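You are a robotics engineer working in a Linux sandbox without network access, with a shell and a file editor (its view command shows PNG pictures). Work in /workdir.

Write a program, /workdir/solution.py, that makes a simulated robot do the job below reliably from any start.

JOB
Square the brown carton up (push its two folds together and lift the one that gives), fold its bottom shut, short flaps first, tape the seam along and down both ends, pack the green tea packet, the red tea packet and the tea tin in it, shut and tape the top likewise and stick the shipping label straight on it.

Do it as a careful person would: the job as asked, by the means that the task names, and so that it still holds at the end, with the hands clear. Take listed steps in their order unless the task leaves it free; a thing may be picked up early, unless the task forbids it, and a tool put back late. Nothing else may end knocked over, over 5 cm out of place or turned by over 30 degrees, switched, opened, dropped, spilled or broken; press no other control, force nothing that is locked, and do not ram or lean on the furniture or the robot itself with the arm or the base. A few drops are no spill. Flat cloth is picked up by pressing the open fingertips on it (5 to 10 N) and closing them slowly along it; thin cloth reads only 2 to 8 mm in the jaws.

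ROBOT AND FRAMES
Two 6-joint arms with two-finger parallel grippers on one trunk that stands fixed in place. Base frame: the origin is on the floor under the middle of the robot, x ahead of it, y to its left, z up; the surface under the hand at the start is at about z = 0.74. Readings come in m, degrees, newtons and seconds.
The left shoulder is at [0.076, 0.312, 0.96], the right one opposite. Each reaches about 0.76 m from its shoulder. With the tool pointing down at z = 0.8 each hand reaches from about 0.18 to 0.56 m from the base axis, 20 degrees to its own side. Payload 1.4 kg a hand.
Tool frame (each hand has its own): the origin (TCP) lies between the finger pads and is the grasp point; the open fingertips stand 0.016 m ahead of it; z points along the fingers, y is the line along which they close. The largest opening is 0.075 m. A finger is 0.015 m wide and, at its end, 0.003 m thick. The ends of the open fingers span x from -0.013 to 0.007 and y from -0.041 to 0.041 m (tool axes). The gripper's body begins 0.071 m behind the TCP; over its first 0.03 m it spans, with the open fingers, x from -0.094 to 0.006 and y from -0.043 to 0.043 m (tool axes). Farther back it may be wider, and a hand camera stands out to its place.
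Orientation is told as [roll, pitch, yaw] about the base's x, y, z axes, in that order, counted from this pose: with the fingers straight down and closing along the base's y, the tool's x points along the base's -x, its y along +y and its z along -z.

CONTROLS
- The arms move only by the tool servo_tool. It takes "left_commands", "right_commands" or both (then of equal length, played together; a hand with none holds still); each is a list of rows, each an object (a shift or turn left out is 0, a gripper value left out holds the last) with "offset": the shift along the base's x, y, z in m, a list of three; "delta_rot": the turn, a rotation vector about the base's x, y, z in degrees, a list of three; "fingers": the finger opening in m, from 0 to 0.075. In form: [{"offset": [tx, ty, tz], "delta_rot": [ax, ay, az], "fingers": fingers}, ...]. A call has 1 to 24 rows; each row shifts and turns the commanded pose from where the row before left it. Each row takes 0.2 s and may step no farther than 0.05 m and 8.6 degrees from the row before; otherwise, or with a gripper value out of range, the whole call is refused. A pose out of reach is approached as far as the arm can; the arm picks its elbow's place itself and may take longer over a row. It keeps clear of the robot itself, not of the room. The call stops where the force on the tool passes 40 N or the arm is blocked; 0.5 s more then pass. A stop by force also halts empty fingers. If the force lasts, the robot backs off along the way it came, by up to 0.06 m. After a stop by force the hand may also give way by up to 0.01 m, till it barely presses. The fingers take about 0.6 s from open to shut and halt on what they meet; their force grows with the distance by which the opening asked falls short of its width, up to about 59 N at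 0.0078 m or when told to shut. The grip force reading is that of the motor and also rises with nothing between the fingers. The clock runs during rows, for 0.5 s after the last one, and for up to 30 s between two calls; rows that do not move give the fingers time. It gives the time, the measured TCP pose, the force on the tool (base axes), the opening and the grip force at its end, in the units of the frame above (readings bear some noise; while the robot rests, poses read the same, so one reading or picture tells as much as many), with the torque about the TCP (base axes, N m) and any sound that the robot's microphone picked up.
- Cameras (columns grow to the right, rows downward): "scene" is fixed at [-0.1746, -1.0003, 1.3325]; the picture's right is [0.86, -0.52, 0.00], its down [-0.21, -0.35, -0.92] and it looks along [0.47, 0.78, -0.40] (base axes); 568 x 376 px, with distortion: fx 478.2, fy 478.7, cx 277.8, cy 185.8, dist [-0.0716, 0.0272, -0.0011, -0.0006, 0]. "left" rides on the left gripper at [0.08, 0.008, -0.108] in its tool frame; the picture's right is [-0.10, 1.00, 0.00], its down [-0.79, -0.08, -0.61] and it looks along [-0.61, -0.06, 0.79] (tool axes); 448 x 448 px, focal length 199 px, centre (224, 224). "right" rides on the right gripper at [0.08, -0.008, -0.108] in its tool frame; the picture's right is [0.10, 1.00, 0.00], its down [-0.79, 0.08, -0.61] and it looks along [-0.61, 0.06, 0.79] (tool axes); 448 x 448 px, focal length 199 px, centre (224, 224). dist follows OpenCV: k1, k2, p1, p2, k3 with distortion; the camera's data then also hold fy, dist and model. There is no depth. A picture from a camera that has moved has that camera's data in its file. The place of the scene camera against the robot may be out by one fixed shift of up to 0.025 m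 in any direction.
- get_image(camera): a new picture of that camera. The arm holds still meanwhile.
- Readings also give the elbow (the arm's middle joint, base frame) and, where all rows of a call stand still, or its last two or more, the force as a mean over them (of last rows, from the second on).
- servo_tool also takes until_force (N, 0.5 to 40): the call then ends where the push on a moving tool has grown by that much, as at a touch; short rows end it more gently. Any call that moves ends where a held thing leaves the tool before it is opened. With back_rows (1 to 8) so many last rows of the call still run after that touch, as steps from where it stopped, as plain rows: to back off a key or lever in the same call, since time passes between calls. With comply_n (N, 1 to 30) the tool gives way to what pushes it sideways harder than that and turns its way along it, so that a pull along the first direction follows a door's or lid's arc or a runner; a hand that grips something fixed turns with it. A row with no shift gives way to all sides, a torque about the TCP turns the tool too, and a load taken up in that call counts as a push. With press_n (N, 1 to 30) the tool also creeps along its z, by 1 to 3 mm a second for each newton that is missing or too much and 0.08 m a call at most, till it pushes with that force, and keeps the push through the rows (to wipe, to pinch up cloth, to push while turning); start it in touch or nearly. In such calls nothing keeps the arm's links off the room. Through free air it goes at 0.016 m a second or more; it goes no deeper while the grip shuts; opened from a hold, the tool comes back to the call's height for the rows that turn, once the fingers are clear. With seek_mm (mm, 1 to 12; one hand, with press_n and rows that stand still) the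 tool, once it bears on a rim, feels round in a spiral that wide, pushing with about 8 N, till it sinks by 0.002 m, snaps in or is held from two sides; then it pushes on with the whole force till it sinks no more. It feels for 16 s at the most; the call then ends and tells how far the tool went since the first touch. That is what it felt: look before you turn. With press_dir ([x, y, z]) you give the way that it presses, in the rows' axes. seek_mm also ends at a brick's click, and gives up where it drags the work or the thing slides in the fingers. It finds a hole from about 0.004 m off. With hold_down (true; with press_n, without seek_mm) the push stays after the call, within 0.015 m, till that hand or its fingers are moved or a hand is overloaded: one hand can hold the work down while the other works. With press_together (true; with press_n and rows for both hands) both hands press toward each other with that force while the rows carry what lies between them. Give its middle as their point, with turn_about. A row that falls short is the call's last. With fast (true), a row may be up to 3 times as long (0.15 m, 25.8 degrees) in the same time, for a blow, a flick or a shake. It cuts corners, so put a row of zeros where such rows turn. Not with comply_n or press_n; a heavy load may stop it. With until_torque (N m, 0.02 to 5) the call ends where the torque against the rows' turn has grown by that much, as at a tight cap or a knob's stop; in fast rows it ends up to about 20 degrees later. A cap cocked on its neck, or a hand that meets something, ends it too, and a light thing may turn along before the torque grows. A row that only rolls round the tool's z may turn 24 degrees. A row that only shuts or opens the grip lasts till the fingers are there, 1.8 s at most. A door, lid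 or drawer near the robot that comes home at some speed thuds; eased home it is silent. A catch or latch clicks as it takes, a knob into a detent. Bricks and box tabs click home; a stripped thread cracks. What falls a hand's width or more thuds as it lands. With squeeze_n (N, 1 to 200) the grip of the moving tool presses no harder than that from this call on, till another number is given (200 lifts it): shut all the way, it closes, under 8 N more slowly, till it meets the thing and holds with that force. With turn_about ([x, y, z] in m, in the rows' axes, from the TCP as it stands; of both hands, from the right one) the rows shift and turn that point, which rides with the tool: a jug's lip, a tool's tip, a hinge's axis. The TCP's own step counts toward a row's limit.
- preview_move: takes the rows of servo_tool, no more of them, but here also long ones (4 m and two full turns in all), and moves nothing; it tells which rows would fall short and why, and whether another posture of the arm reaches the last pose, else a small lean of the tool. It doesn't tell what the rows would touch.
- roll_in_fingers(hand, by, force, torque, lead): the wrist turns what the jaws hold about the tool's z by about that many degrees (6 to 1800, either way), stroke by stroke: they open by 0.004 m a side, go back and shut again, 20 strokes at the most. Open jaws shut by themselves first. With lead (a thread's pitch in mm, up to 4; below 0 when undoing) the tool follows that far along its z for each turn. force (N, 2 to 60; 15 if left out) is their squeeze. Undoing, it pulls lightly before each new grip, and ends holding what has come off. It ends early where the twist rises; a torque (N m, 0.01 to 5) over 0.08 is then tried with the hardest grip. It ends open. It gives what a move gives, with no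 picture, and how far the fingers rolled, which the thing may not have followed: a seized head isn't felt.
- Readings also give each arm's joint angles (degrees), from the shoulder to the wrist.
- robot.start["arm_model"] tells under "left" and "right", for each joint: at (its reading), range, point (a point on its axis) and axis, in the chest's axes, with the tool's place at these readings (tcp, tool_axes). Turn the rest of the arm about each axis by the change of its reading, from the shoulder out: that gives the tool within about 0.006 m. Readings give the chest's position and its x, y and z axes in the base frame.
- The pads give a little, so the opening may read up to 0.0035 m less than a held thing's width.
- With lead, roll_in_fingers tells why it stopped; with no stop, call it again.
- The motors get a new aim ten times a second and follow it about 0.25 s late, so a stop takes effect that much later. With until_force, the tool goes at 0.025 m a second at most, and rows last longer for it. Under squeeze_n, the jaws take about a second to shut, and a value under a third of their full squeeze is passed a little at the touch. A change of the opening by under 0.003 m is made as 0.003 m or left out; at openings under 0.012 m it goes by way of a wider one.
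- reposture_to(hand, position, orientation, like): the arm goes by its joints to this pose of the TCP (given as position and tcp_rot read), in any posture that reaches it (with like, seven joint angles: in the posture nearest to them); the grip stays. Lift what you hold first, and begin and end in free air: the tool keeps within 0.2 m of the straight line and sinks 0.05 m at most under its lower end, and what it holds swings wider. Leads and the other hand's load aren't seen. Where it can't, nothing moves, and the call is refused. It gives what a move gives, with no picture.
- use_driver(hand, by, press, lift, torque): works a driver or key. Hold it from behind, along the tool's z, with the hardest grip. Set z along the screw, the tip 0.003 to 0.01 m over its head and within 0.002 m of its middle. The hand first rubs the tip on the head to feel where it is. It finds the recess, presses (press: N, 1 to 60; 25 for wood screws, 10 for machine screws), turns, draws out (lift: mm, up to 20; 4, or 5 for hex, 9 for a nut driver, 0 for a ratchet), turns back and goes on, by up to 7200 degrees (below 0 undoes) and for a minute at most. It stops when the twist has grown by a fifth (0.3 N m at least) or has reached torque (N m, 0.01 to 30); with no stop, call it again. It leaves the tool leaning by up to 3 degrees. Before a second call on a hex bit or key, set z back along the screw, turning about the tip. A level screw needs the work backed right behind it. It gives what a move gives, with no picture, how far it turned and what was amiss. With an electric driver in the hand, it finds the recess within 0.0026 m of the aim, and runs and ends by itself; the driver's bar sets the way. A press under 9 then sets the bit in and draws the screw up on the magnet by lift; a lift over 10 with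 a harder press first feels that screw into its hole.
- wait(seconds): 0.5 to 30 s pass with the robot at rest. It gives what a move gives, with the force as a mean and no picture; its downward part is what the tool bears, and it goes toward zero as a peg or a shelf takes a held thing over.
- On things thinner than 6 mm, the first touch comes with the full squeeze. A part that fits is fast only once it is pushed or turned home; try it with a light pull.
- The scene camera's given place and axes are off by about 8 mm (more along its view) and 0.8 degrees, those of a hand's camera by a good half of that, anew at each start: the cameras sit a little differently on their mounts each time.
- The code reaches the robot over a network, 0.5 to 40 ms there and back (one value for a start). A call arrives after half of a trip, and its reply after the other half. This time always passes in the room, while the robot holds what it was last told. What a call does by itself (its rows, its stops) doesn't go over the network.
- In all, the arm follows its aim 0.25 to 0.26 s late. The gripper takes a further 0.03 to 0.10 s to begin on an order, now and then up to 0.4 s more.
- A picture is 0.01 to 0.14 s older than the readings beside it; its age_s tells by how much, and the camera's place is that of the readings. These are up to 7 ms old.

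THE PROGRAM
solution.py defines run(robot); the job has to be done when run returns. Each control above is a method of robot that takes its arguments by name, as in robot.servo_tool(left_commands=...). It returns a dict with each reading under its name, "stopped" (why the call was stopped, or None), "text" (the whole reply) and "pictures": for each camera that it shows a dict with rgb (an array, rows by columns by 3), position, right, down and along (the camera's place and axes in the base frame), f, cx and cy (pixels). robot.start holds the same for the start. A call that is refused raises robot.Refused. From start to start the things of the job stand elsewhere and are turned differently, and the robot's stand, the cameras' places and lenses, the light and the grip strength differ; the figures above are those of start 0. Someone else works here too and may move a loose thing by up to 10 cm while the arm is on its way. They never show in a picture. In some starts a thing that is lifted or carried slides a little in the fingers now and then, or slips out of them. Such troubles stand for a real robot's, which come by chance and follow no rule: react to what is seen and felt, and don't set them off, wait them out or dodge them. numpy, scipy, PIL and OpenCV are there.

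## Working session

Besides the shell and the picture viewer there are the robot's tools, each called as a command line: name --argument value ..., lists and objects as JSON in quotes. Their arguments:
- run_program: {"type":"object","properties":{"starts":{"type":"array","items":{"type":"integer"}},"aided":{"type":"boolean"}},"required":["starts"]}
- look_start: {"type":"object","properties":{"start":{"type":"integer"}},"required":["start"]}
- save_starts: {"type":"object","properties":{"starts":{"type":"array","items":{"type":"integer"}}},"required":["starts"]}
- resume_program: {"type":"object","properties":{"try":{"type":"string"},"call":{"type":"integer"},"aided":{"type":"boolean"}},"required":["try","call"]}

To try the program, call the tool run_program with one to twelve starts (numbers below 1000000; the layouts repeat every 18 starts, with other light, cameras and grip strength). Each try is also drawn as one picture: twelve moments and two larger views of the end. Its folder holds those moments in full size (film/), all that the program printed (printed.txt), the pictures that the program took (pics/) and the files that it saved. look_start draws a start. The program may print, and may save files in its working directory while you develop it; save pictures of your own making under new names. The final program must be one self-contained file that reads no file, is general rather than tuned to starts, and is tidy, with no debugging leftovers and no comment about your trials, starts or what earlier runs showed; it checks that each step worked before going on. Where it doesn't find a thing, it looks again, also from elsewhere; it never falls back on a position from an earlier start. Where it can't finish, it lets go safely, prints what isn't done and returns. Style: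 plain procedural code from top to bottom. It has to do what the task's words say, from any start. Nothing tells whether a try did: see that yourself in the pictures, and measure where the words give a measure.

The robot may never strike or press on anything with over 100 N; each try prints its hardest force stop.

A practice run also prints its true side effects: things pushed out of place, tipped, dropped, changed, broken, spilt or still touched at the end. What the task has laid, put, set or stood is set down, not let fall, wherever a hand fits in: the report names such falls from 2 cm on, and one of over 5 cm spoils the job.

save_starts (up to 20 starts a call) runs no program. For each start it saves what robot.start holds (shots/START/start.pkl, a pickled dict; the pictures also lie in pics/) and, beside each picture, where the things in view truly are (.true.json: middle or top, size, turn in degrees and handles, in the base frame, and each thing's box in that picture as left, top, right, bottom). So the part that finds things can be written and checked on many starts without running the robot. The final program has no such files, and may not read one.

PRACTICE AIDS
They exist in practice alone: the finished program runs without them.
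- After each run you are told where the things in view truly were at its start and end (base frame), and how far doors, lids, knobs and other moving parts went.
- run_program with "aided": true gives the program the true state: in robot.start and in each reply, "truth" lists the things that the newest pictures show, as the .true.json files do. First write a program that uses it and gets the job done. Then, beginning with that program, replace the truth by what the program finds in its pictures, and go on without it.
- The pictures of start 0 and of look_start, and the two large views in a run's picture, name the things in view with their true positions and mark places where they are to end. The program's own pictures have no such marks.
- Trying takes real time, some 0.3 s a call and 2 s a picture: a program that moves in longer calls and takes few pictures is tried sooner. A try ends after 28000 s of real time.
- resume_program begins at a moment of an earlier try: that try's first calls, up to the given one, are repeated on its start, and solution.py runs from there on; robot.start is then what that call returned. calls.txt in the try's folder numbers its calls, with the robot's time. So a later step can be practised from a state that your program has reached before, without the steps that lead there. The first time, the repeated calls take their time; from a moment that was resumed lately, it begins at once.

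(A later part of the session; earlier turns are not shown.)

View /workdir/pics/a.png

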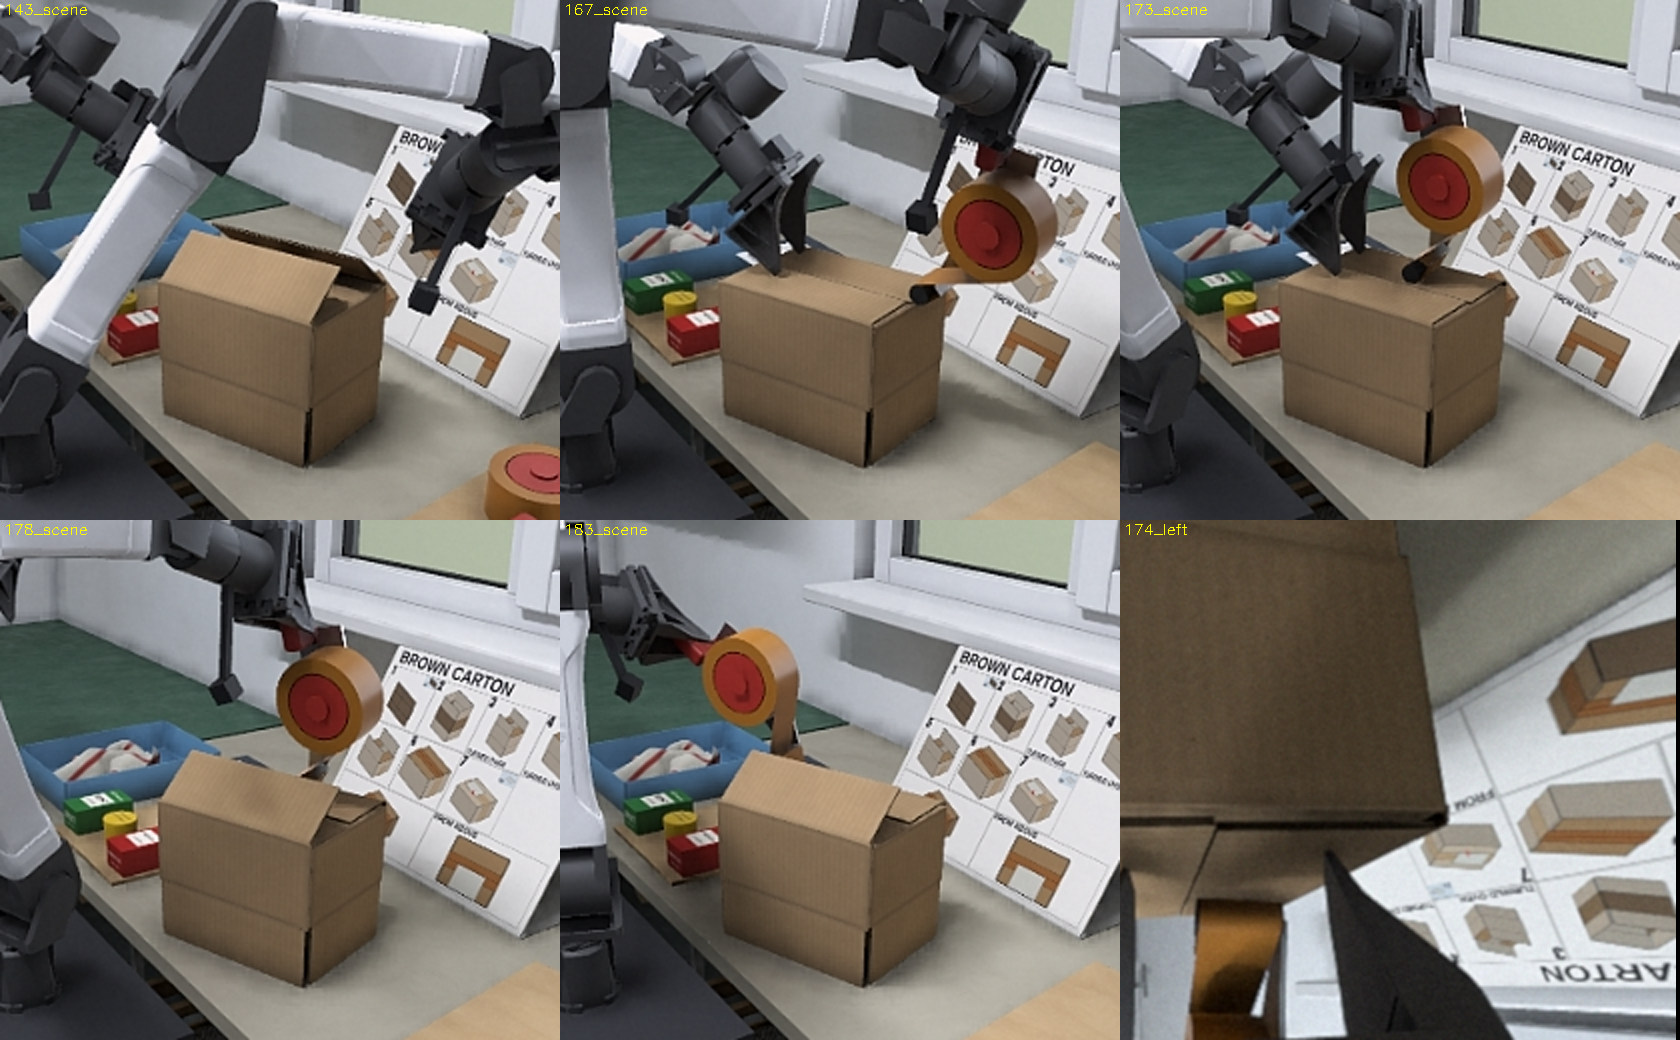

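```bash
cd /workdir; ls; ls dev; cat dev/kin.py; cat dev/lib.py
```

```text
dev
pics
runs
shots
solution.py
start0
__pycache__
dry.py
job.py
kin.py
lg.sh
lib.py
mont.py
nt.sh
ortho.py
s1.py
s2.py
s3.py
s4.py
s5.py
import numpy as np
from scipy.spatial.transform import Rotation as Rot
R0=np.diag([-1.,1,-1])
def rot(rpy): return Rot.from_euler('xyz',rpy,degrees=True).as_matrix()@R0
def rpy_of(R): return Rot.from_matrix(R@R0).as_euler('xyz',degrees=True)
def rv(v): return Rot.from_rotvec(np.asarray(v,float),degrees=True).as_matrix()
def unit(v):
    v=np.asarray(v,float); return v/np.linalg.norm(v)
def frame(z,x=None,y=None):
    z=unit(z)
    if x is not None:
        x=np.asarray(x,float); x=unit(x-z*(x@z)); y=np.cross(z,x)
    else:
        y=np.asarray(y,float); y=unit(y-z*(y@z)); x=np.cross(y,z)
    return np.column_stack([x,y,z])
BASE={'left':np.array([0.06,0.3,0.96]),'right':np.array([0.06,-0.3,0.96])}
L1,L2,L3,L4,CR,SH=0.264,0.2523,0.074,0.1663,0.044,0.02
A2=13.77
LO=np.array([-148,-88,2,-88,2,-118.]); HI=np.array([173,118,175,88,178,118.])
def ik(h,p,R):
    """angles: yaw (ccw), shoulder, elbow, wrist pitch, wrist yaw, roll"""
    W=p-L4*R[:,2]-CR*R[:,0]-BASE[h]
    a=np.arctan2(W[1],W[0]); e=np.array([np.cos(a),np.sin(a),0]); n=np.array([-np.sin(a),np.cos(a),0])
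    z=R[:,2]; s=np.arcsin(np.clip(z@n,-1,1))
    th=np.arctan2(z@e,z[2])%(2*np.pi)
    d=np.array([np.sin(th),np.cos(th)])
    P=np.array([W@e-SH,W[2]])-L3*d
    r=np.linalg.norm(P); c=(r*r-L1*L1-L2*L2)/(2*L1*L2)
    if abs(c)>1: return None
    b=np.arccos(c)
    q2=np.arctan2(P[0],P[1])-np.arctan2(L2*np.sin(b),L1+L2*np.cos(b))
    q3=np.degrees(b)+A2
    q4=np.degrees(th)-np.degrees(q2)-q3
    x0=np.cos(th)*e-np.sin(th)*np.array([0,0,1.])
    q6=np.degrees(np.arctan2(np.cross(x0,R[:,0])@z,x0@R[:,0]))
    return np.array([np.degrees(a),np.degrees(q2),q3,q4,90+np.degrees(s),q6])
def margin(h,p,R):
    q=ik(h,np.asarray(p,float),R)
    if q is None: return -99
    lo=LO.copy(); lo[2]=25
    return float(min((q-lo).min(),(HI-q).min()))

def fk(h,q):
    """returns p,R and the 6x6 Jacobian (per radian)"""
    a,q2,q3,q4,q5,q6=np.radians(q)
    e=np.array([np.cos(a),np.sin(a),0]); n=np.array([-np.sin(a),np.cos(a),0]); Z=np.array([0,0,1.])
    d=lambda t: np.sin(t)*e+np.cos(t)*Z
    th=q2+q3+q4
    P2=BASE[h]+SH*e; P3=P2+L1*d(q2); P4=P3+L2*d(q2+q3-np.radians(A2)); W=P4+L3*d(th)
    s=q5-np.pi/2; z=np.cos(s)*d(th)+np.sin(s)*n; x0=d(th+np.pi/2)
    x=np.cos(q6)*x0+np.sin(q6)*np.cross(z,x0)
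    p=W+L4*z+CR*x
    ax=[Z,n,n,n,np.cross(d(th),n),z]; pt=[BASE[h],P2,P3,P4,W,W]
    J=np.array([np.r_[np.cross(u,p-c),u] for u,c in zip(ax,pt)]).T
    return p,np.column_stack([x,np.cross(z,x),z]),J
import re, numpy as np, cv2, time, json, pickle
from kin import *
np.set_printoptions(precision=4,suppress=True,linewidth=200)
class S: pass
G=S()
def init(robot):
    G.heard=None
    G.robot=robot; G.last=robot.start; G.truth={}; G.log=open('log.txt','w',buffering=1); G.n=0; G.rec=open('rec.jsonl','w',buffering=1); G.notes=open('notes.txt','w',buffering=1)
    take(robot.start)
    G.cmd={h:pose(h) for h in ('left','right')}
    if robot.start.get('t',1)>0:
        import glob
        for f in sorted(glob.glob('/workdir/runs/*/rec.jsonl')):
            for l in open(f):
                r=json.loads(l)
                if abs(r.get("t",-9)-robot.start["t"])<0.25 and np.allclose(r['position'],robot.start[r['h']+'_position'],atol=3e-4):
                    for h in r['cmd']: G.cmd[h]=(np.array(r['cmd'][h][0]),np.array(r['cmd'][h][1]))
                    G.resumed=f
        note('resumed',getattr(G,'resumed',None))
def log(*a): print(*a,file=G.log)
def take(r):
    if 'left_position' in r: G.last=r
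    if r.get('truth'): G.truth={}
    for t in r.get('truth') or []:
        G.truth[t['name'].replace('brown carton ','')+(str(t.get('size',[0])[0]) if 0 else '')]=t
    return r
def pose(h): return np.array(G.last[h+'_position']),rot(G.last[h+'_tcp_rot'])
def force(h): return np.array(G.last[h+'_contact_force'])
def state(h):
    r=G.last
    return f"{h[0]} p={r[h+'_position']} r={r[h+'_tcp_rot']} F={r[h+'_contact_force']} g={r[h+'_finger_gap']}/{r[h+'_gripper_force']}"
def servo(**kw):
    r=take(G.robot.servo_tool(**kw)); G.n+=1
    m=re.search(r'heard: (.*)',r['text'])
    if m: note('  HEARD',m.group(1)[:60],[k for k in r if 'hear' in k or 'sound' in k]); G.heard=m.group(1)
    return r
def rows_for(start,pts,ns):
    rows=[];p0,R0_=start
    for (p,R,g),n in zip(pts,ns):
        d=(p-p0)/n; w=Rot.from_matrix(R@R0_.T).as_rotvec(degrees=True)/n
        for k in range(n):
            row=dict(offset=d.tolist(),delta_rot=w.tolist())
            if g is not None: row['fingers']=float(g)
            rows.append(row)
        p0,R0_=p,R
    return rows
def move(left=None,right=None,v=0.035,w=8,tag='',**kw):
    """each hand: list of (p,R,g) waypoints (None keeps)"""
    P={h:x if isinstance(x,list) else [x] for h,x in (('left',left),('right',right)) if x is not None}
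    m=max(len(x) for x in P.values()); ns=[1]*m
    for h in P:
        cur=G.cmd[h]; out=[]
        for i in range(m):
            x=P[h][min(i,len(P[h])-1)]
            p=cur[0] if x[0] is None else np.array(x[0],float); R=cur[1] if len(x)<2 or x[1] is None else x[1]
            g=x[2] if len(x)>2 else None
            a=np.degrees(Rot.from_matrix(R@cur[1].T).magnitude())
            ns[i]=max(ns[i],int(np.ceil(max(np.linalg.norm(p-cur[0])/v,a/w)-1e-6)))
            if margin(h,p,R)<0: note('  !! out of range',h,p,rpy_of(R),ik(h,p,R)); raise RuntimeError('range')
            out.append((p,R,g)); cur=(p,R)
        P[h]=out
    rows={h:rows_for(G.cmd[h],P[h],ns) for h in P}
    N=sum(ns)
    for i in range(0,N,24):
        r=servo(**{h+'_commands':rows[h][i:i+24] for h in P},**kw)
        if r['stopped']: break
    for h in P:
        G.cmd[h]=P[h][-1][:2] if not r['stopped'] else pose(h)
    if r['stopped'] and 'held thing' in r['stopped']:
        note('  (stop)',r['stopped'][:80])
        k=i+int(re.search(r'row (\d+)',r['stopped']).group(1)); j=min(int(np.searchsorted(np.cumsum(ns),k)),m-1)
        return move(**{h:P[h][j:] for h in P},v=v,w=w,tag=tag,**kw)
    if r['stopped'] and 'until_force' not in kw: note('  STOP',r['stopped'][:120])
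    for h in P:
        G.rec.write(json.dumps(dict(t=r['t'],cmd={k:[x.tolist() for x in G.cmd[k]] for k in G.cmd},n=G.n,h=h,tag=tag,cp=list(G.cmd[h][0]),cr=list(Rot.from_matrix(G.cmd[h][1]).as_rotvec()),stopped=r['stopped'],**{k:r[h+'_'+k] for k in ('position','tcp_rot','contact_force','wrist_torque','joint angles','finger_gap')}))+'\n')
        log(f"[{G.n}] {tag} t={r['t']} cmd={P[h][-1][0]}",state(h),(r['stopped'] or '')[:90],extra(r) if h==list(P)[-1] else '')
    return r
def extra(r):
    return ' | '.join(l[:150] for l in r['text'].split('\n') if not l.startswith(('t:','left_','right_','chest','left joints','right joints','stops so far','stopped in')))+' '+carton()
def pic(cam):
    r=take(G.robot.get_image(camera=cam)); G.n+=1
    log(f'[{G.n}] pic',cam)
    return r['pictures'][cam]
def carton():
    T=G.truth
    return ' '.join(f"{''.join(w[0] for w in k.split())}={T[k]['now']:.1f}" for k in sorted(T) if 'now' in T[k] and abs(T[k]['now'])>0.7 and k not in ('back wall','right wall'))+' C='+str([T.get('brown carton',{}).get(k) for k in ('centre','yaw','tilt')])

def tip(p,R,g=None): return (np.array(p,float)-R[:,2]*0.016,R,g)
def tippos(h):
    p,R=pose(h); return p+R[:,2]*0.016
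def rel(h,d=(0,0,0),g=None): return (G.cmd[h][0]+np.array(d,float),G.cmd[h][1],g)
def touch(h,d,f=6,tag='touch'):
    p0,R=G.cmd[h]; d=np.array(d,float)
    r=move(**{h:(p0+d,R)},until_force=f,v=0.005,tag=tag)
    if r['stopped']:
        u=unit(d); G.cmd[h]=(p0+u*((pose(h)[0]-p0)@u),R)
    return r

def err(h,p,R):
    pm,Rm=pose(h)
    return np.asarray(p)-pm,Rot.from_matrix(R@Rm.T).as_rotvec(degrees=True)
def corr(h,p,R,push=(0,0,0),k=0.9,free=None):
    e,w=err(h,p,R)
    if free is not None: e=e-free*(e@free)
    return (G.cmd[h][0]+k*e+np.asarray(push),rv(k*w)@G.cmd[h][1])
def note(*a): print(f'[{G.n}]',*a,file=G.notes)
def brief(h): return f"{h[0]} tip={tippos(h).round(4)} r={np.round(G.last[h+'_tcp_rot']).astype(int)} F={np.round(force(h)).astype(int)}"
def both(tag=''): note(tag,brief('left'),brief('right'),carton())
KQ=np.array([300,330,200,20,13,9.])
def loaded(h,p,R,F,at=0.016):
    """command that makes the tip at (p,R) push with F"""
    q=ik(h,p,R); J=fk(h,q)[2]; F=np.asarray(F,float)
    dq=J.T@np.r_[F,np.cross(R[:,2]*at,F)]/KQ
    return fk(h,q+np.degrees(dq))[:2]
def settle(**T):
    move(**{h:corr(h,*t[:2]) for h,t in T.items()})
def look(h,P,d,x=None,dist=0.16):
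    """tool pose whose camera sees P in its free view, looking along d"""
    R=frame(d,x=x); return (np.asarray(P,float)-R@np.array([0.045,0,dist-0.108]),R)
TH=22
TG=rv([0,-TH,0])@rot([0,0,180])     # tool axes in gun frame
ROLLER=np.array([0.189,-0.049,0.004])
def gunR(psi,al):
    t=rv([0,0,psi])@[1,0,0]; Z=np.array([0,0,1.]); a=np.radians(al)
    x=-t*np.cos(a)-Z*np.sin(a); y=-t*np.sin(a)+Z*np.cos(a)
    return np.column_stack([x,y,np.cross(x,y)])
def gun(P,psi,al):
    Rg=gunR(psi,al); return (np.array(P,float)-Rg@ROLLER,Rg@TG)
def rollerpos():
    p,R=pose('right'); return p+R@TG.T@ROLLER
def gunstate():
    Rg=pose('right')[1]@TG.T; T=G.truth.get('red tape gun',{})
    return f"roller={rollerpos().round(4)} al={np.degrees(np.arctan2(-Rg[2,0],Rg[2,1])):.1f} lean={np.degrees(np.arcsin(Rg[2,2])):.1f} F={force('right')} T={T.get('centre')},{T.get('tilt')}"

def jpath(h,*T,start=None):
    """waypoints along straight lines in joint space"""
    q0=ik(h,*(start or G.cmd[h])); out=[]
    for t in T:
        q1=ik(h,np.array(t[0],float),t[1]); n=max(1,int(np.ceil(np.abs(q1-q0).max()/7)))
        out+=[fk(h,q0+(q1-q0)*(k+1)/n)[:2]+((t[2],) if len(t)>2 else ()) for k in range(n)]
        q0=q1
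    return out
def loadedat(h,p,R,F,P):
    q=ik(h,p,R); J=fk(h,q)[2]; F=np.asarray(F,float)
    dq=J.T@np.r_[F,np.cross(P-p,F)]/KQ
    return fk(h,q+np.degrees(dq))[:2]
def gunF(P,psi,al,F=(0,0,0),lean=0):
    Rg=rv(lean*(rv([0,0,psi])@[1,0,0]))@gunR(psi,al); P=np.array(P,float)
    return loadedat('right',P-Rg@ROLLER,Rg@TG,F,P)
X,Y,Z=np.eye(3)
def body_points(th):
    """carton frame (a=left, n=front->back, up); origin at the front wall's inner face centre"""
    t=np.radians(th); d=0.15*np.array([-np.cos(t),np.sin(t),0]); A=np.array([.105,0,0]); B=-A; U=np.array([0,0,1.])
    mids=dict(front=0*A,right=B+d/2,back=d,left=A+d/2); out={}
    nrm=dict(front=-Y,back=Y,right=np.array([-np.sin(t),-np.cos(t),0]),left=np.array([np.sin(t),np.cos(t),0]))
    for k,m in mids.items():
        out[(k+' wall' if k!='front' else 'brown carton','centre')]=m+0.0017*nrm[k]
        hz=0.0505 if k in('front','back') else 0.047
        out[(k+' top flap','pivot')]=m+0.0017*nrm[k]+hz*U; out[(k+' bottom flap','pivot')]=m+0.0017*nrm[k]-hz*U
    out[('right wall','pivot')]=B; out[('back wall','pivot')]=B+d; out[('left wall','pivot')]=A+d
    return out
def true_box():
    """centre, axes (a,n,up), wall angle"""
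    T=G.truth
    th=T['left wall']['now'] if 'left wall' in T else T['right wall']['now'] if 'right wall' in T else 180-T['back wall']['now']
    M=body_points(th); ks=[k for k in M if k[0] in T]
    P=np.array([M[k] for k in ks]); Q=np.array([T[k[0]][k[1]] for k in ks])
    R=Rot.align_vectors(Q-Q.mean(0),P-P.mean(0))[0].as_matrix(); o=Q.mean(0)-R@P.mean(0)
    return o+R@(M[('back wall','centre')]-[0,0.0017,0])/2,R,th
def boxnote(tag=''):
    try:
        c,R,th=true_box(); note(tag,'box',c.round(3),'yaw %.0f'%np.degrees(np.arctan2(-R[0,0],R[1,0])),'up',R[:,2].round(2) if abs(R[2,2])<0.9995 else '',' '.join(f"{''.join(w[0] for w in k.split())}={t['now']:.0f}" for k,t in sorted(G.truth.items()) if 'flap' in k and abs(t['now'])>0.7),'th',th)
    except Exception as e: note(tag,'box?',e)
def hands(tag=''): note(tag,brief('left'),brief('right'))
def pause(s): take(G.robot.wait(seconds=s)); G.n+=1
def push(h,P,R,F,g=None):
    p,Rc=loaded(h,np.array(P,float)-0.016*R[:,2],R,F); return (p,Rc,g)
```

```bash
cd /workdir; cat dev/job.py; echo ------; cat solution.py; echo -----; cat dev/nt.sh dev/lg.sh dev/dry.py dev/mont.py
```

```text
from lib import *
def flat():
    pic('scene'); c,R,th=true_box(); return c,R[:,0]
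def drag(target):
    c,a=flat(); yaw=np.degrees(np.arctan2(a[1],a[0]))-90
    R=rot([0,-12,yaw]); R1=rot([0,-12,0])
    move(right=jpath('right',tip([*c[:2],0.80],R,0.075)))
    t=tip([*c[:2],0.77],R); move(right=t); settle(right=t)
    touch('right',[0,0,-0.03]); move(right=rel('right',[0,0,-0.002]))
    move(right=(G.cmd['right'][0]+[*(target-c[:2]),0],rv([0,0,-yaw])@G.cmd['right'][1]),v=0.015)
    move(right=rel('right',[0,0,0.06],0.0)); boxnote('dragged')
def open_up():
    for hr in (0.002,0.004,0.001):
        c,a=flat(); c[2]=0.742; A=c+0.18*a; C=c-0.18*a
        RL=rot([-35,-8,15]); RR=rot([0,-8,-15])
        move(left=jpath('left',tip(A+0.011*a+0.07*Z,RL,0.0)))
        move(right=tip(C-0.015*a+0.06*Z,RR,0.0))
        tl=tip(A+0.011*a+0.018*Z,RL);tr=tip(C-0.015*a+0.018*Z,RR)
        move(left=tl,right=tr); settle(left=tl,right=tr)
        touch('left',[0,0,-0.03]);touch('right',[0,0,-0.03])
        pl=pose('left')[0];pr=pose('right')[0]+[0,0,hr]; hands('touch')
        move(left=loaded('left',pl,RL,[0,0,-10]),right=(pr+[0,0,0.001],RR))
        for k in range(6):
            pr[1]=pose('right')[0][1]+0.01
            move(right=corr('right',pr,RR))
            if force('right')[1]<-4.5: break
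        hands('pinch')
        z0=pr[2]; dz=G.cmd['right'][0][2]-pr[2]
        for F in (5,10,15,20,25,30):
            pr[1]=pose('right')[0][1]; pr[2]=z0+0.0004*F
            p,R=loaded('right',pr,RR,[0,F,0])
            if F>5: dz+=0.7*(zz-pose('right')[0][2])
            zz=pr[2]
            r=move(left=loaded('left',pl,RL,[0,-F*0.7,-10]),right=(p+[0,0,dz],R))
            if F>10: both(F)
            if r['stopped'] or true_box()[2]>4: break
        if true_box()[2]>4: break
        move(left=(pose('left')[0]+[0,0.0,0.002],RL),right=(pose('right')[0]+[0,-0.005,-0.005],RR))
        move(left=rel('left',[0,0.01,0.0]),right=rel('right',[0,-0.015,0.0]))
        move(left=rel('left',[0,0,0.06]),right=rel('right',[0,0,0.06]))
    t0=tippos('right'); th0=np.radians(5.7)
    B=t0+0.15*np.array([0,np.cos(th0),-np.sin(th0)])
    def arc(a,F,R,r):
        t=np.radians(a); return push('right',B+r*np.array([0,-np.cos(t),np.sin(t)]),R,[0,F,0])
    for a,F in ((10,20),(15,14),(22,10),(30,8),(45,6),(60,4),(75,3),(90,3),(96,3)):
        move(left=loaded('left',pl,RL,[0,-F*0.7,-10]),right=arc(a,F,rot([a*0.33,-8,-15]),0.15-a*0.0002),v=0.02); boxnote(a)
    move(right=[arc(a,0,rot([30,-8,-15]),0.132) for a in (85,70,55,40)],v=0.015); boxnote('back')
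    move(right=rel('right',[0,-0.02,0.04]))
    return pl,RL
def crease(pl,RL):
    move(right=rel('right',[0,-0.07,0.03],0.06))
    move(left=(pl+0.003*Z,RL)); pl=pl-0.06*Y
    move(left=(pl+0.004*Z,RL),v=0.01); settle(left=(pl+0.003*Z,RL)); move(left=rel('left',[0,0,-0.006]))
    pic('scene'); c,Rb,th=true_box(); a=Rb[:,0]; boxnote('shifted'); hands()
    w=lambda t:-a*np.cos(np.radians(t))+Z*np.sin(np.radians(t))
    B=c-0.075*w(th)-0.105*a
    def low(t,out=0):
        R=rot([40,-15,-10]); n=-a*np.sin(np.radians(t))-Z*np.cos(np.radians(t))
        return B+0.117*w(t)+(0.0033+out)*n+0.03*R[:,1],R
    def top(t):
        R=rot([np.interp(t,[95,125],[40,5]),-15,-10])
        return B+0.15*w(t)+0.046*a+0.0033*Z-0.03*R[:,1],R
    p,R=low(th,0.012)
    move(right=[tip(p-0.05*R[:,2],R),tip(p,R)]); settle(right=tip(p,R))
    move(right=[push('right',*low(t),2.5*a) for t in (55,70,85)]+[push('right',*top(92),2.5*a-8*Z)],v=0.015); boxnote(92); hands()
    move(left=[(pl+0.01*Z+0.008*Y,RL),(pl+[0,0.01,0.18],RL),(pl+[0,0.06,0.22],RL)]); boxnote('left off')
    for t in (100,110,120,130,135):
        move(right=push('right',*top(t),np.interp(t,[90,110],[2.5,1])*a-8*Z),v=0.015); boxnote(t); hands()
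    pause(30); pause(30); boxnote('held')
    p,R=top(135)
    move(right=[push('right',top(t)[0],R,-3*Z) for t in (125,115,105,95)],v=0.01); boxnote('up')
    move(right=rel('right',[0,0,0.04],0.0)); boxnote('free')
    for k in range(2): pause(8); boxnote('free')
def clamp(h,a,phi,beta=55):
    s=1 if h=='left' else -1; b=np.radians(beta)
    return rv(phi*a)@frame(-s*np.cos(b)*a+np.sin(b)*np.cross(a,Z),x=-Z)
def tumble(ext,off,target,psi=88,F=5,skew=0.0,ph=(35,80),box=None):
    """ext: (near,far,down,up) extents about the centre; off: pinch point (forward,up) from the centre"""
    if box is None:
        pic('scene'); c,Rb,th=true_box(); a=Rb[:,0]*np.sign(Rb[1,0]); a[2]=0; a=unit(a)
    else: c,a=box
    f=np.cross(a,Z)
    P=c+off[0]*f+off[1]*Z; S=dict(left=1,right=-1)
    def both_at(P,a,phi,gap,F,turn=0):
        sk=rv(turn*a)@Z*skew
        return {h:push(h,P+S[h]*((0.108+gap)*a-sk),clamp(h,a,phi),-S[h]*F*a,0.0) for h in S}
    p0,p1=ph
    T=both_at(P+0.1*Z,a,p0+10,0.05,0)
    move(left=jpath('left',T['left']),right=jpath('right',T['right']))
    T=both_at(P,a,p0,0.02,0); move(**T); settle(**T); hands('beside')
    E={h:G.cmd[h][0]-T[h][0] for h in S}
    def go(W,**kw): move(**{h:[(w[h][0]+E[h],)+w[h][1:] for w in W] for h in S},**kw)
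    go([both_at(P,a,p0,0.0,F)],v=0.008); hands('pinched'); boxnote()
    a1=rv([0,0,psi])@X; f1=np.cross(a1,Z)
    corners=np.array([[x-off[0],z-off[1]] for x in (-ext[0],ext[1]) for z in (-ext[2],ext[3])])
    def turned(d,v):
        d=np.radians(d); return np.array([v[0]*np.cos(d)+v[1]*np.sin(d),-v[0]*np.sin(d)+v[1]*np.cos(d)])
    height=lambda d:0.74-min(turned(d,k)[1] for k in corners)
    Q=np.array([*target,0])+turned(90,off)[0]*f1; top=max(height(d) for d in range(91))+0.015
    W=[]
    for k in np.linspace(0,1,7)[1:]:
        p=P+(Q-P)*k; p[2]=P[2]+(top-P[2])*k
        W.append(both_at(p,unit(a+(a1-a)*k),p0+(p1-p0)*k,0,F,90*k))
    go(W,v=0.012,w=4); hands('turned'); boxnote(); pic('scene')
    Q=Q+height(90)*Z
    go([both_at(Q,a1,p1,0,F,90)],v=0.006); hands('down'); boxnote(); pic('scene')
    go([both_at(Q,a1,p1,0.025,0,90)],v=0.008); boxnote('let go')
    go([both_at(Q+0.08*Z,a1,p1-25,0.06,0,90)]); pic('scene'); boxnote()
SIDE=dict(left=1,right=-1)
def standing():
    pic('scene'); c,Rb,th=true_box(); a=Rb[:,0]*np.sign(Rb[1,0]); a[2]=0; a=unit(a)
    return c,a,np.cross(a,Z)
def poke(h,a,gam,fwd=0,roll=0):
    s=SIDE[h]; g=np.radians(gam)
    return rv(-fwd*a)@frame(-s*a*np.sin(g)-Z*np.cos(g),x=s*a)@rv([0,0,-s*roll])
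def fold_short(hold=20,end=140):
    c,a,f=standing()
    def at(t,r,out=0,gam=32,F=0):
        t=np.radians(t); T={}
        for h,s in SIDE.items():
            w=Z*np.cos(t)-s*a*np.sin(t); n=s*a*np.cos(t)+Z*np.sin(t)
            T[h]=push(h,c+0.047*Z+s*0.105*a+r*w+(0.004+out)*n,poke(h,a,gam,20,10),-F*n,0.0)
        return T
    T=at(0,0.075,0.05); move(**{h:jpath(h,T[h]) for h in T})
    T=at(0,0.055,0.015); move(**T); settle(**T); hands('beside')
    E={h:G.cmd[h][0]-T[h][0] for h in T}
    def go(W,**kw): move(**{h:[(w[h][0]+E[h],)+w[h][1:] for w in W] for h in SIDE},**kw)
    for t in (0,30,60,90,115,end):
        go([at(t,np.interp(t,[0,90,140],[0.055,0.05,0.045]),F=2)],v=0.012); boxnote(t); hands()
    pic('scene'); pause(hold)
    go([at(t,0.045) for t in (115,90,70)]+[at(60,0.05,0.02),at(0,0.11,0.02)],v=0.012); pic('scene'); boxnote('free'); pause(3); boxnote()
def fold_long(hold=10):
    c,a,f=standing(); D=dict(left=-f,right=f); R={h:poke(h,a,50,25,30) for h in SIDE}
    def pt(h,t,r,out=0):
        t=np.radians(t); w=Z*np.cos(t)-D[h]*np.sin(t); n=D[h]*np.cos(t)+Z*np.sin(t)
        return c+0.0505*Z+0.075*D[h]+r*w+(0.005+out)*n+0.003*SIDE[h]*a,n
    def at(t,r,out=0,F=0): return {h:push(h,pt(h,t,r,out)[0],R[h],-F*pt(h,t,r,out)[1],0.0) for h in SIDE}
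    T=at(0,0.11,0.03); move(**{h:jpath(h,T[h]) for h in T})
    T=at(0,0.06,0.015); move(**T); settle(**T); hands('beside')
    E={h:G.cmd[h][0]-T[h][0] for h in T}
    def go(W,**kw): move(**{h:[(w[h][0]+E[h],)+w[h][1:] for w in W] for h in SIDE},**kw)
    for t in (0,12,24,36,48,60,72,84,91):
        r=np.interp(t,[0,50,90],[0.06,0.06,0.052])
        go([at(t,r,F=np.interp(t,[0,45],[1.5,6]))],v=0.012); boxnote(t)
        e={h:pt(h,t,r)[0]-tippos(h) for h in SIDE}; note((e['left']*1000).round(),(e['right']*1000).round(),force('left'),force('right'))
        for h in SIDE: E[h]=E[h]+0.6*e[h]
    pic('scene'); pause(hold)
    go([at(t,0.055,F=2) for t in (70,50,30)]+[at(20,0.055,0.02),at(0,0.11,0.03)],v=0.012); pic('scene'); boxnote('free'); pause(3); boxnote()
def fetch_gun():
    ux=rv([0,0,11])@X; H=np.array([0.409,-0.537,0.772])+0.045*ux; R=rv([0,0,28])@TG
    move(right=jpath('right',(np.array([0.40,-0.45,1.0]),rot([0,-10,-30]),0.075),(H+[0,0,0.13],R,0.075)))
    move(right=(H,R)); settle(right=(H,R))
    move(right=(None,None,0.0)); move(right=(None,None,0.0))
    move(right=rel('right',[0,0,0.15]),v=0.02); note(gunstate(),G.last['right_finger_gap'])
def hold_flaps(c,a,s=0.065,F=14):
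    R=rv([0,0,12])@poke('left',a,45); P=c+s*a+0.054*Z
    move(left=jpath('left',tip(P+0.08*Z,R,0.075))); t=tip(P+0.04*Z,R); move(left=t); settle(left=t)
    E=G.cmd['left'][0]-t[0]
    W=[push('left',P+z*Z,R,-f*Z) for z,f in ((0.02,4),(0.0,8),(0,F))]
    move(left=[(w[0]+E,w[1]) for w in W],v=0.01); hands('held'); boxnote()
GW=4.5
def gun_to(P,psi,al,F=(0,0,0)):
    """command with the gun's weight allowed for"""
    Rg=gunR(psi,al); P=np.array(P,float); p=P-Rg@ROLLER; R=Rg@TG
    q=ik('right',p,R); J=fk('right',q)[2]; F=np.asarray(F,float); W=GW*Z
    dq=J.T@np.r_[F+W,np.cross(P-p,F)+np.cross(Rg@[0.048,0.015,0],W)]/KQ+G.dq
    return fk('right',q+np.degrees(dq))[:2]
G.dq=np.zeros(6)
def gun_settle(P,psi,al):
    move(right=gun_to(P,psi,al))
    G.dq=G.dq+0.9*np.radians(ik('right',*gun(P,psi,al))-ik('right',*pose('right')))
    move(right=gun_to(P,psi,al)); note('settled',np.degrees(G.dq).round(1),gunstate())
def shift(target,psi,F=4,phi=45,dz=0.02):
    c,a,f=standing(); P=c+dz*Z; a1=rv([0,0,psi])@X; Q=np.array([*target,P[2]])
    def at(P,a,gap,F): return {h:push(h,P+s*(0.108+gap)*a,clamp(h,a,phi),-s*F*a,0.0) for h,s in SIDE.items()}
    T=at(P+0.1*Z,a,0.05,0); move(**{h:jpath(h,T[h]) for h in T})
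    T=at(P,a,0.02,0); move(**T); settle(**T); E={h:G.cmd[h][0]-T[h][0] for h in T}
    def go(W,**kw): move(**{h:[(w[h][0]+E[h],)+w[h][1:] for w in W] for h in SIDE},**kw)
    go([at(P,a,0,F)],v=0.008)
    go([at(P+(Q-P)*k+0.004*Z,unit(a+(a1-a)*k),0,F) for k in (0.25,0.5,0.75,1)]+[at(Q,a1,0,F)],v=0.01,w=3)
    go([at(Q,a1,0.025,0)],v=0.008); go([at(Q+0.1*Z,a1,0.06,0)]); boxnote('shifted')
def stroke1(c,a,al0=100):
    f=np.cross(a,Z); psi=np.degrees(np.arctan2(a[1],a[0]))
    P=c-0.2*a+0.12*Z
    move(right=gun_path(P-0.07*Z,psi,90)); gun_settle(c-0.15*a,psi,al0)
    P=c-0.12*a
    for F in (2,5,8,11):
        move(right=gun_to(P,psi,al0,F*a),v=0.006); note(F,gunstate())
        if G.heard: break
    for z,F,al in ((0.02,7,al0),(0.04,5,al0),(0.054,2,al0-5)):
        move(right=gun_to(P+z*Z,psi,al,F*a),v=0.006); note(z,gunstate())
    pic('scene')
    for s,z,F,al in ((-0.118,0.064,0,95),(-0.105,0.064,3,85),(-0.08,0.064,7,75),(-0.05,0.064,7,75),(-0.02,0.064,7,75)):
        move(right=gun_to(c+s*a+z*Z,psi,al,-F*Z),v=0.008); note(s,gunstate())
    boxnote(); pic('scene'); pic('left')
def gun_path(P,psi,al,n=6):
    p0,R0_=G.cmd['right']; p1,R1=gun_to(P,psi,al); o=TG.T@ROLLER
    w=Rot.from_matrix(R1@R0_.T).as_rotvec(degrees=True); W=[]
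    for k in np.linspace(0,1,n+1)[1:]:
        R=rv(k*w)@R0_; W.append(((p0+R0_@o)*(1-k)+(p1+R1@o)*k-R@o,R))
    return W
------
import sys; sys.path.insert(0,'/workdir/dev')
from job import *
def run(robot):
    init(robot)
    c,a,f=standing(); psi=np.degrees(np.arctan2(a[1],a[0]))
    fetch_gun()
    hold_flaps(c,a,F=11)
    G.dq=np.radians([0.1,0.3,0.5,-1.3,-1.0,0.0])
    stroke1(c,a)
    move(left=[rel('left',[0,0,0.02]),rel('left',0.01*a+0.07*Z)],v=0.01); boxnote('left off')
    move(left=jpath('left',(np.array([0.3,0.45,1.05]),rot([0,-40,20])))); boxnote('left away'); pic('scene')
    for s,al in ((0.01,65),(0.04,55),(0.07,45),(0.095,35)):
        move(right=gun_to(c+s*a+0.064*Z,psi,al,-8*Z),v=0.008); note(s,gunstate()); boxnote()
    pic('scene')
-----
#!/bin/bash
f=$(ls -d /workdir/runs/$1* | tail -1)/notes.txt
sed -E 's/, /,/g; s/  +/ /g; s/\[ /[/g' $f | sed -n "${2:-1},${3:-9999}p" | cut -c1-${W:-220}
#!/bin/bash
# lg.sh run [from] [to]
f=$(ls -d /workdir/runs/$1* | tail -1)/log.txt
sed -E 's/cmd=\[[^]]*\] //; s/ g=0\.0\/[0-9.]*//; s/stopped in row ([0-9]+) \((l|r)[a-z]* hand\): the force on the tool changed by as much as was asked; the c?/TOUCH/; s/, /,/g; s/  +/ /g' $f | grep -v '] pic' | sed -n "${2:-1},${3:-9999}p" | cut -c1-${W:-200}
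# dry.py run call cx cy cz psi : ideal robot, checks the ranges only
import sys,glob,json,os,runpy; sys.path.insert(0,'/workdir/dev')
import lib,job
from lib import *
run=sorted(glob.glob(f'/workdir/runs/{sys.argv[1]}*'))[-1]
t=float([l.split()[1] for l in open(run+'/calls.txt') if l.split()[0]==sys.argv[2]][0])
recs=[json.loads(l) for l in open(run+'/rec.jsonl')]; rec=[r for r in recs if r['t']<=t+0.06][-1]
c=np.array(list(map(float,sys.argv[3:6]))); a=rv([0,0,float(sys.argv[6])])@X
class R:
    def __init__(s): s.P={h:[np.array(v[0]),np.array(v[1])] for h,v in rec['cmd'].items()}; s.t=0; s.low={}; s.start=s.rep()
    def rep(s):
        r=dict(t=s.t,stopped=None,text='heard: rip' if 0 else '',pictures=dict(scene=None,left=None,right=None))
        for h,(p,Rm) in s.P.items():
            r.update({h+'_position':p.round(4).tolist(),h+'_tcp_rot':rpy_of(Rm).tolist(),h+'_contact_force':[0,0,0],h+'_wrist_torque':[0,0,0],h+'_joint angles':[0]*7,h+'_finger_gap':0,h+'_gripper_force':0})
        return r
    def servo_tool(s,**k):
        for h in s.P:
            m=99
            for row in k.get(h+'_commands',[]):
                s.P[h][0]=s.P[h][0]+row['offset']; s.P[h][1]=rv(row['delta_rot'])@s.P[h][1]; m=min(m,margin(h,*s.P[h]))
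            if m<8: print('call',G.n+1,h,'margin',round(m),s.P[h][0].round(3),ik(h,*s.P[h]))
        s.t+=0.5+0.2*max(len(k.get(h+'_commands',[])) for h in s.P); return s.rep()
    def get_image(s,camera): return s.rep()
    def wait(s,seconds): s.t+=seconds; return s.rep()
lib.true_box=job.true_box=lambda:(c,np.column_stack([a,np.cross(-Z,a),-Z]),90)
os.chdir('/tmp'); r=R(); runpy.run_path('/workdir/solution.py')['run'](r); print('ok',G.n,'calls',round(r.t),'s')
import sys,cv2,glob,numpy as np,os
# mont.py run pattern [cols] [scale] [x0 y0 x1 y1] ; pattern may be comma list of indexes
run=sorted(glob.glob(f'/workdir/runs/{sys.argv[1]}*'))[-1]
fs=[]
for pat in sys.argv[2].split(','):
    fs+=sorted(glob.glob(f'{run}/{pat}' if '/' in pat or pat.endswith('g') else f'{run}/pics/{pat}*.png'))
cols=int(sys.argv[3]) if len(sys.argv)>3 else 3
sc=float(sys.argv[4]) if len(sys.argv)>4 else 1
ims=[]
for f in fs:
    im=cv2.imread(f)
    if len(sys.argv)>5:
        x0,y0,x1,y1=map(int,sys.argv[5:9]); im=im[y0:y1,x0:x1]
    im=cv2.resize(im,None,fx=sc,fy=sc,interpolation=cv2.INTER_CUBIC if sc>1 else cv2.INTER_AREA)
    cv2.putText(im,os.path.basename(f)[:-4],(3,14),0,0.5,(0,255,255),1)
    ims.append(im)
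H=max(i.shape[0] for i in ims);W=max(i.shape[1] for i in ims)
rows=(len(ims)+cols-1)//cols
M=np.zeros((rows*H,cols*W,3),np.uint8)
for k,i in enumerate(ims): M[k//cols*H:k//cols*H+i.shape[0],k%cols*W:k%cols*W+i.shape[1]]=i
cv2.imwrite('/workdir/pics/a.png',M); print(len(ims),M.shape)
```

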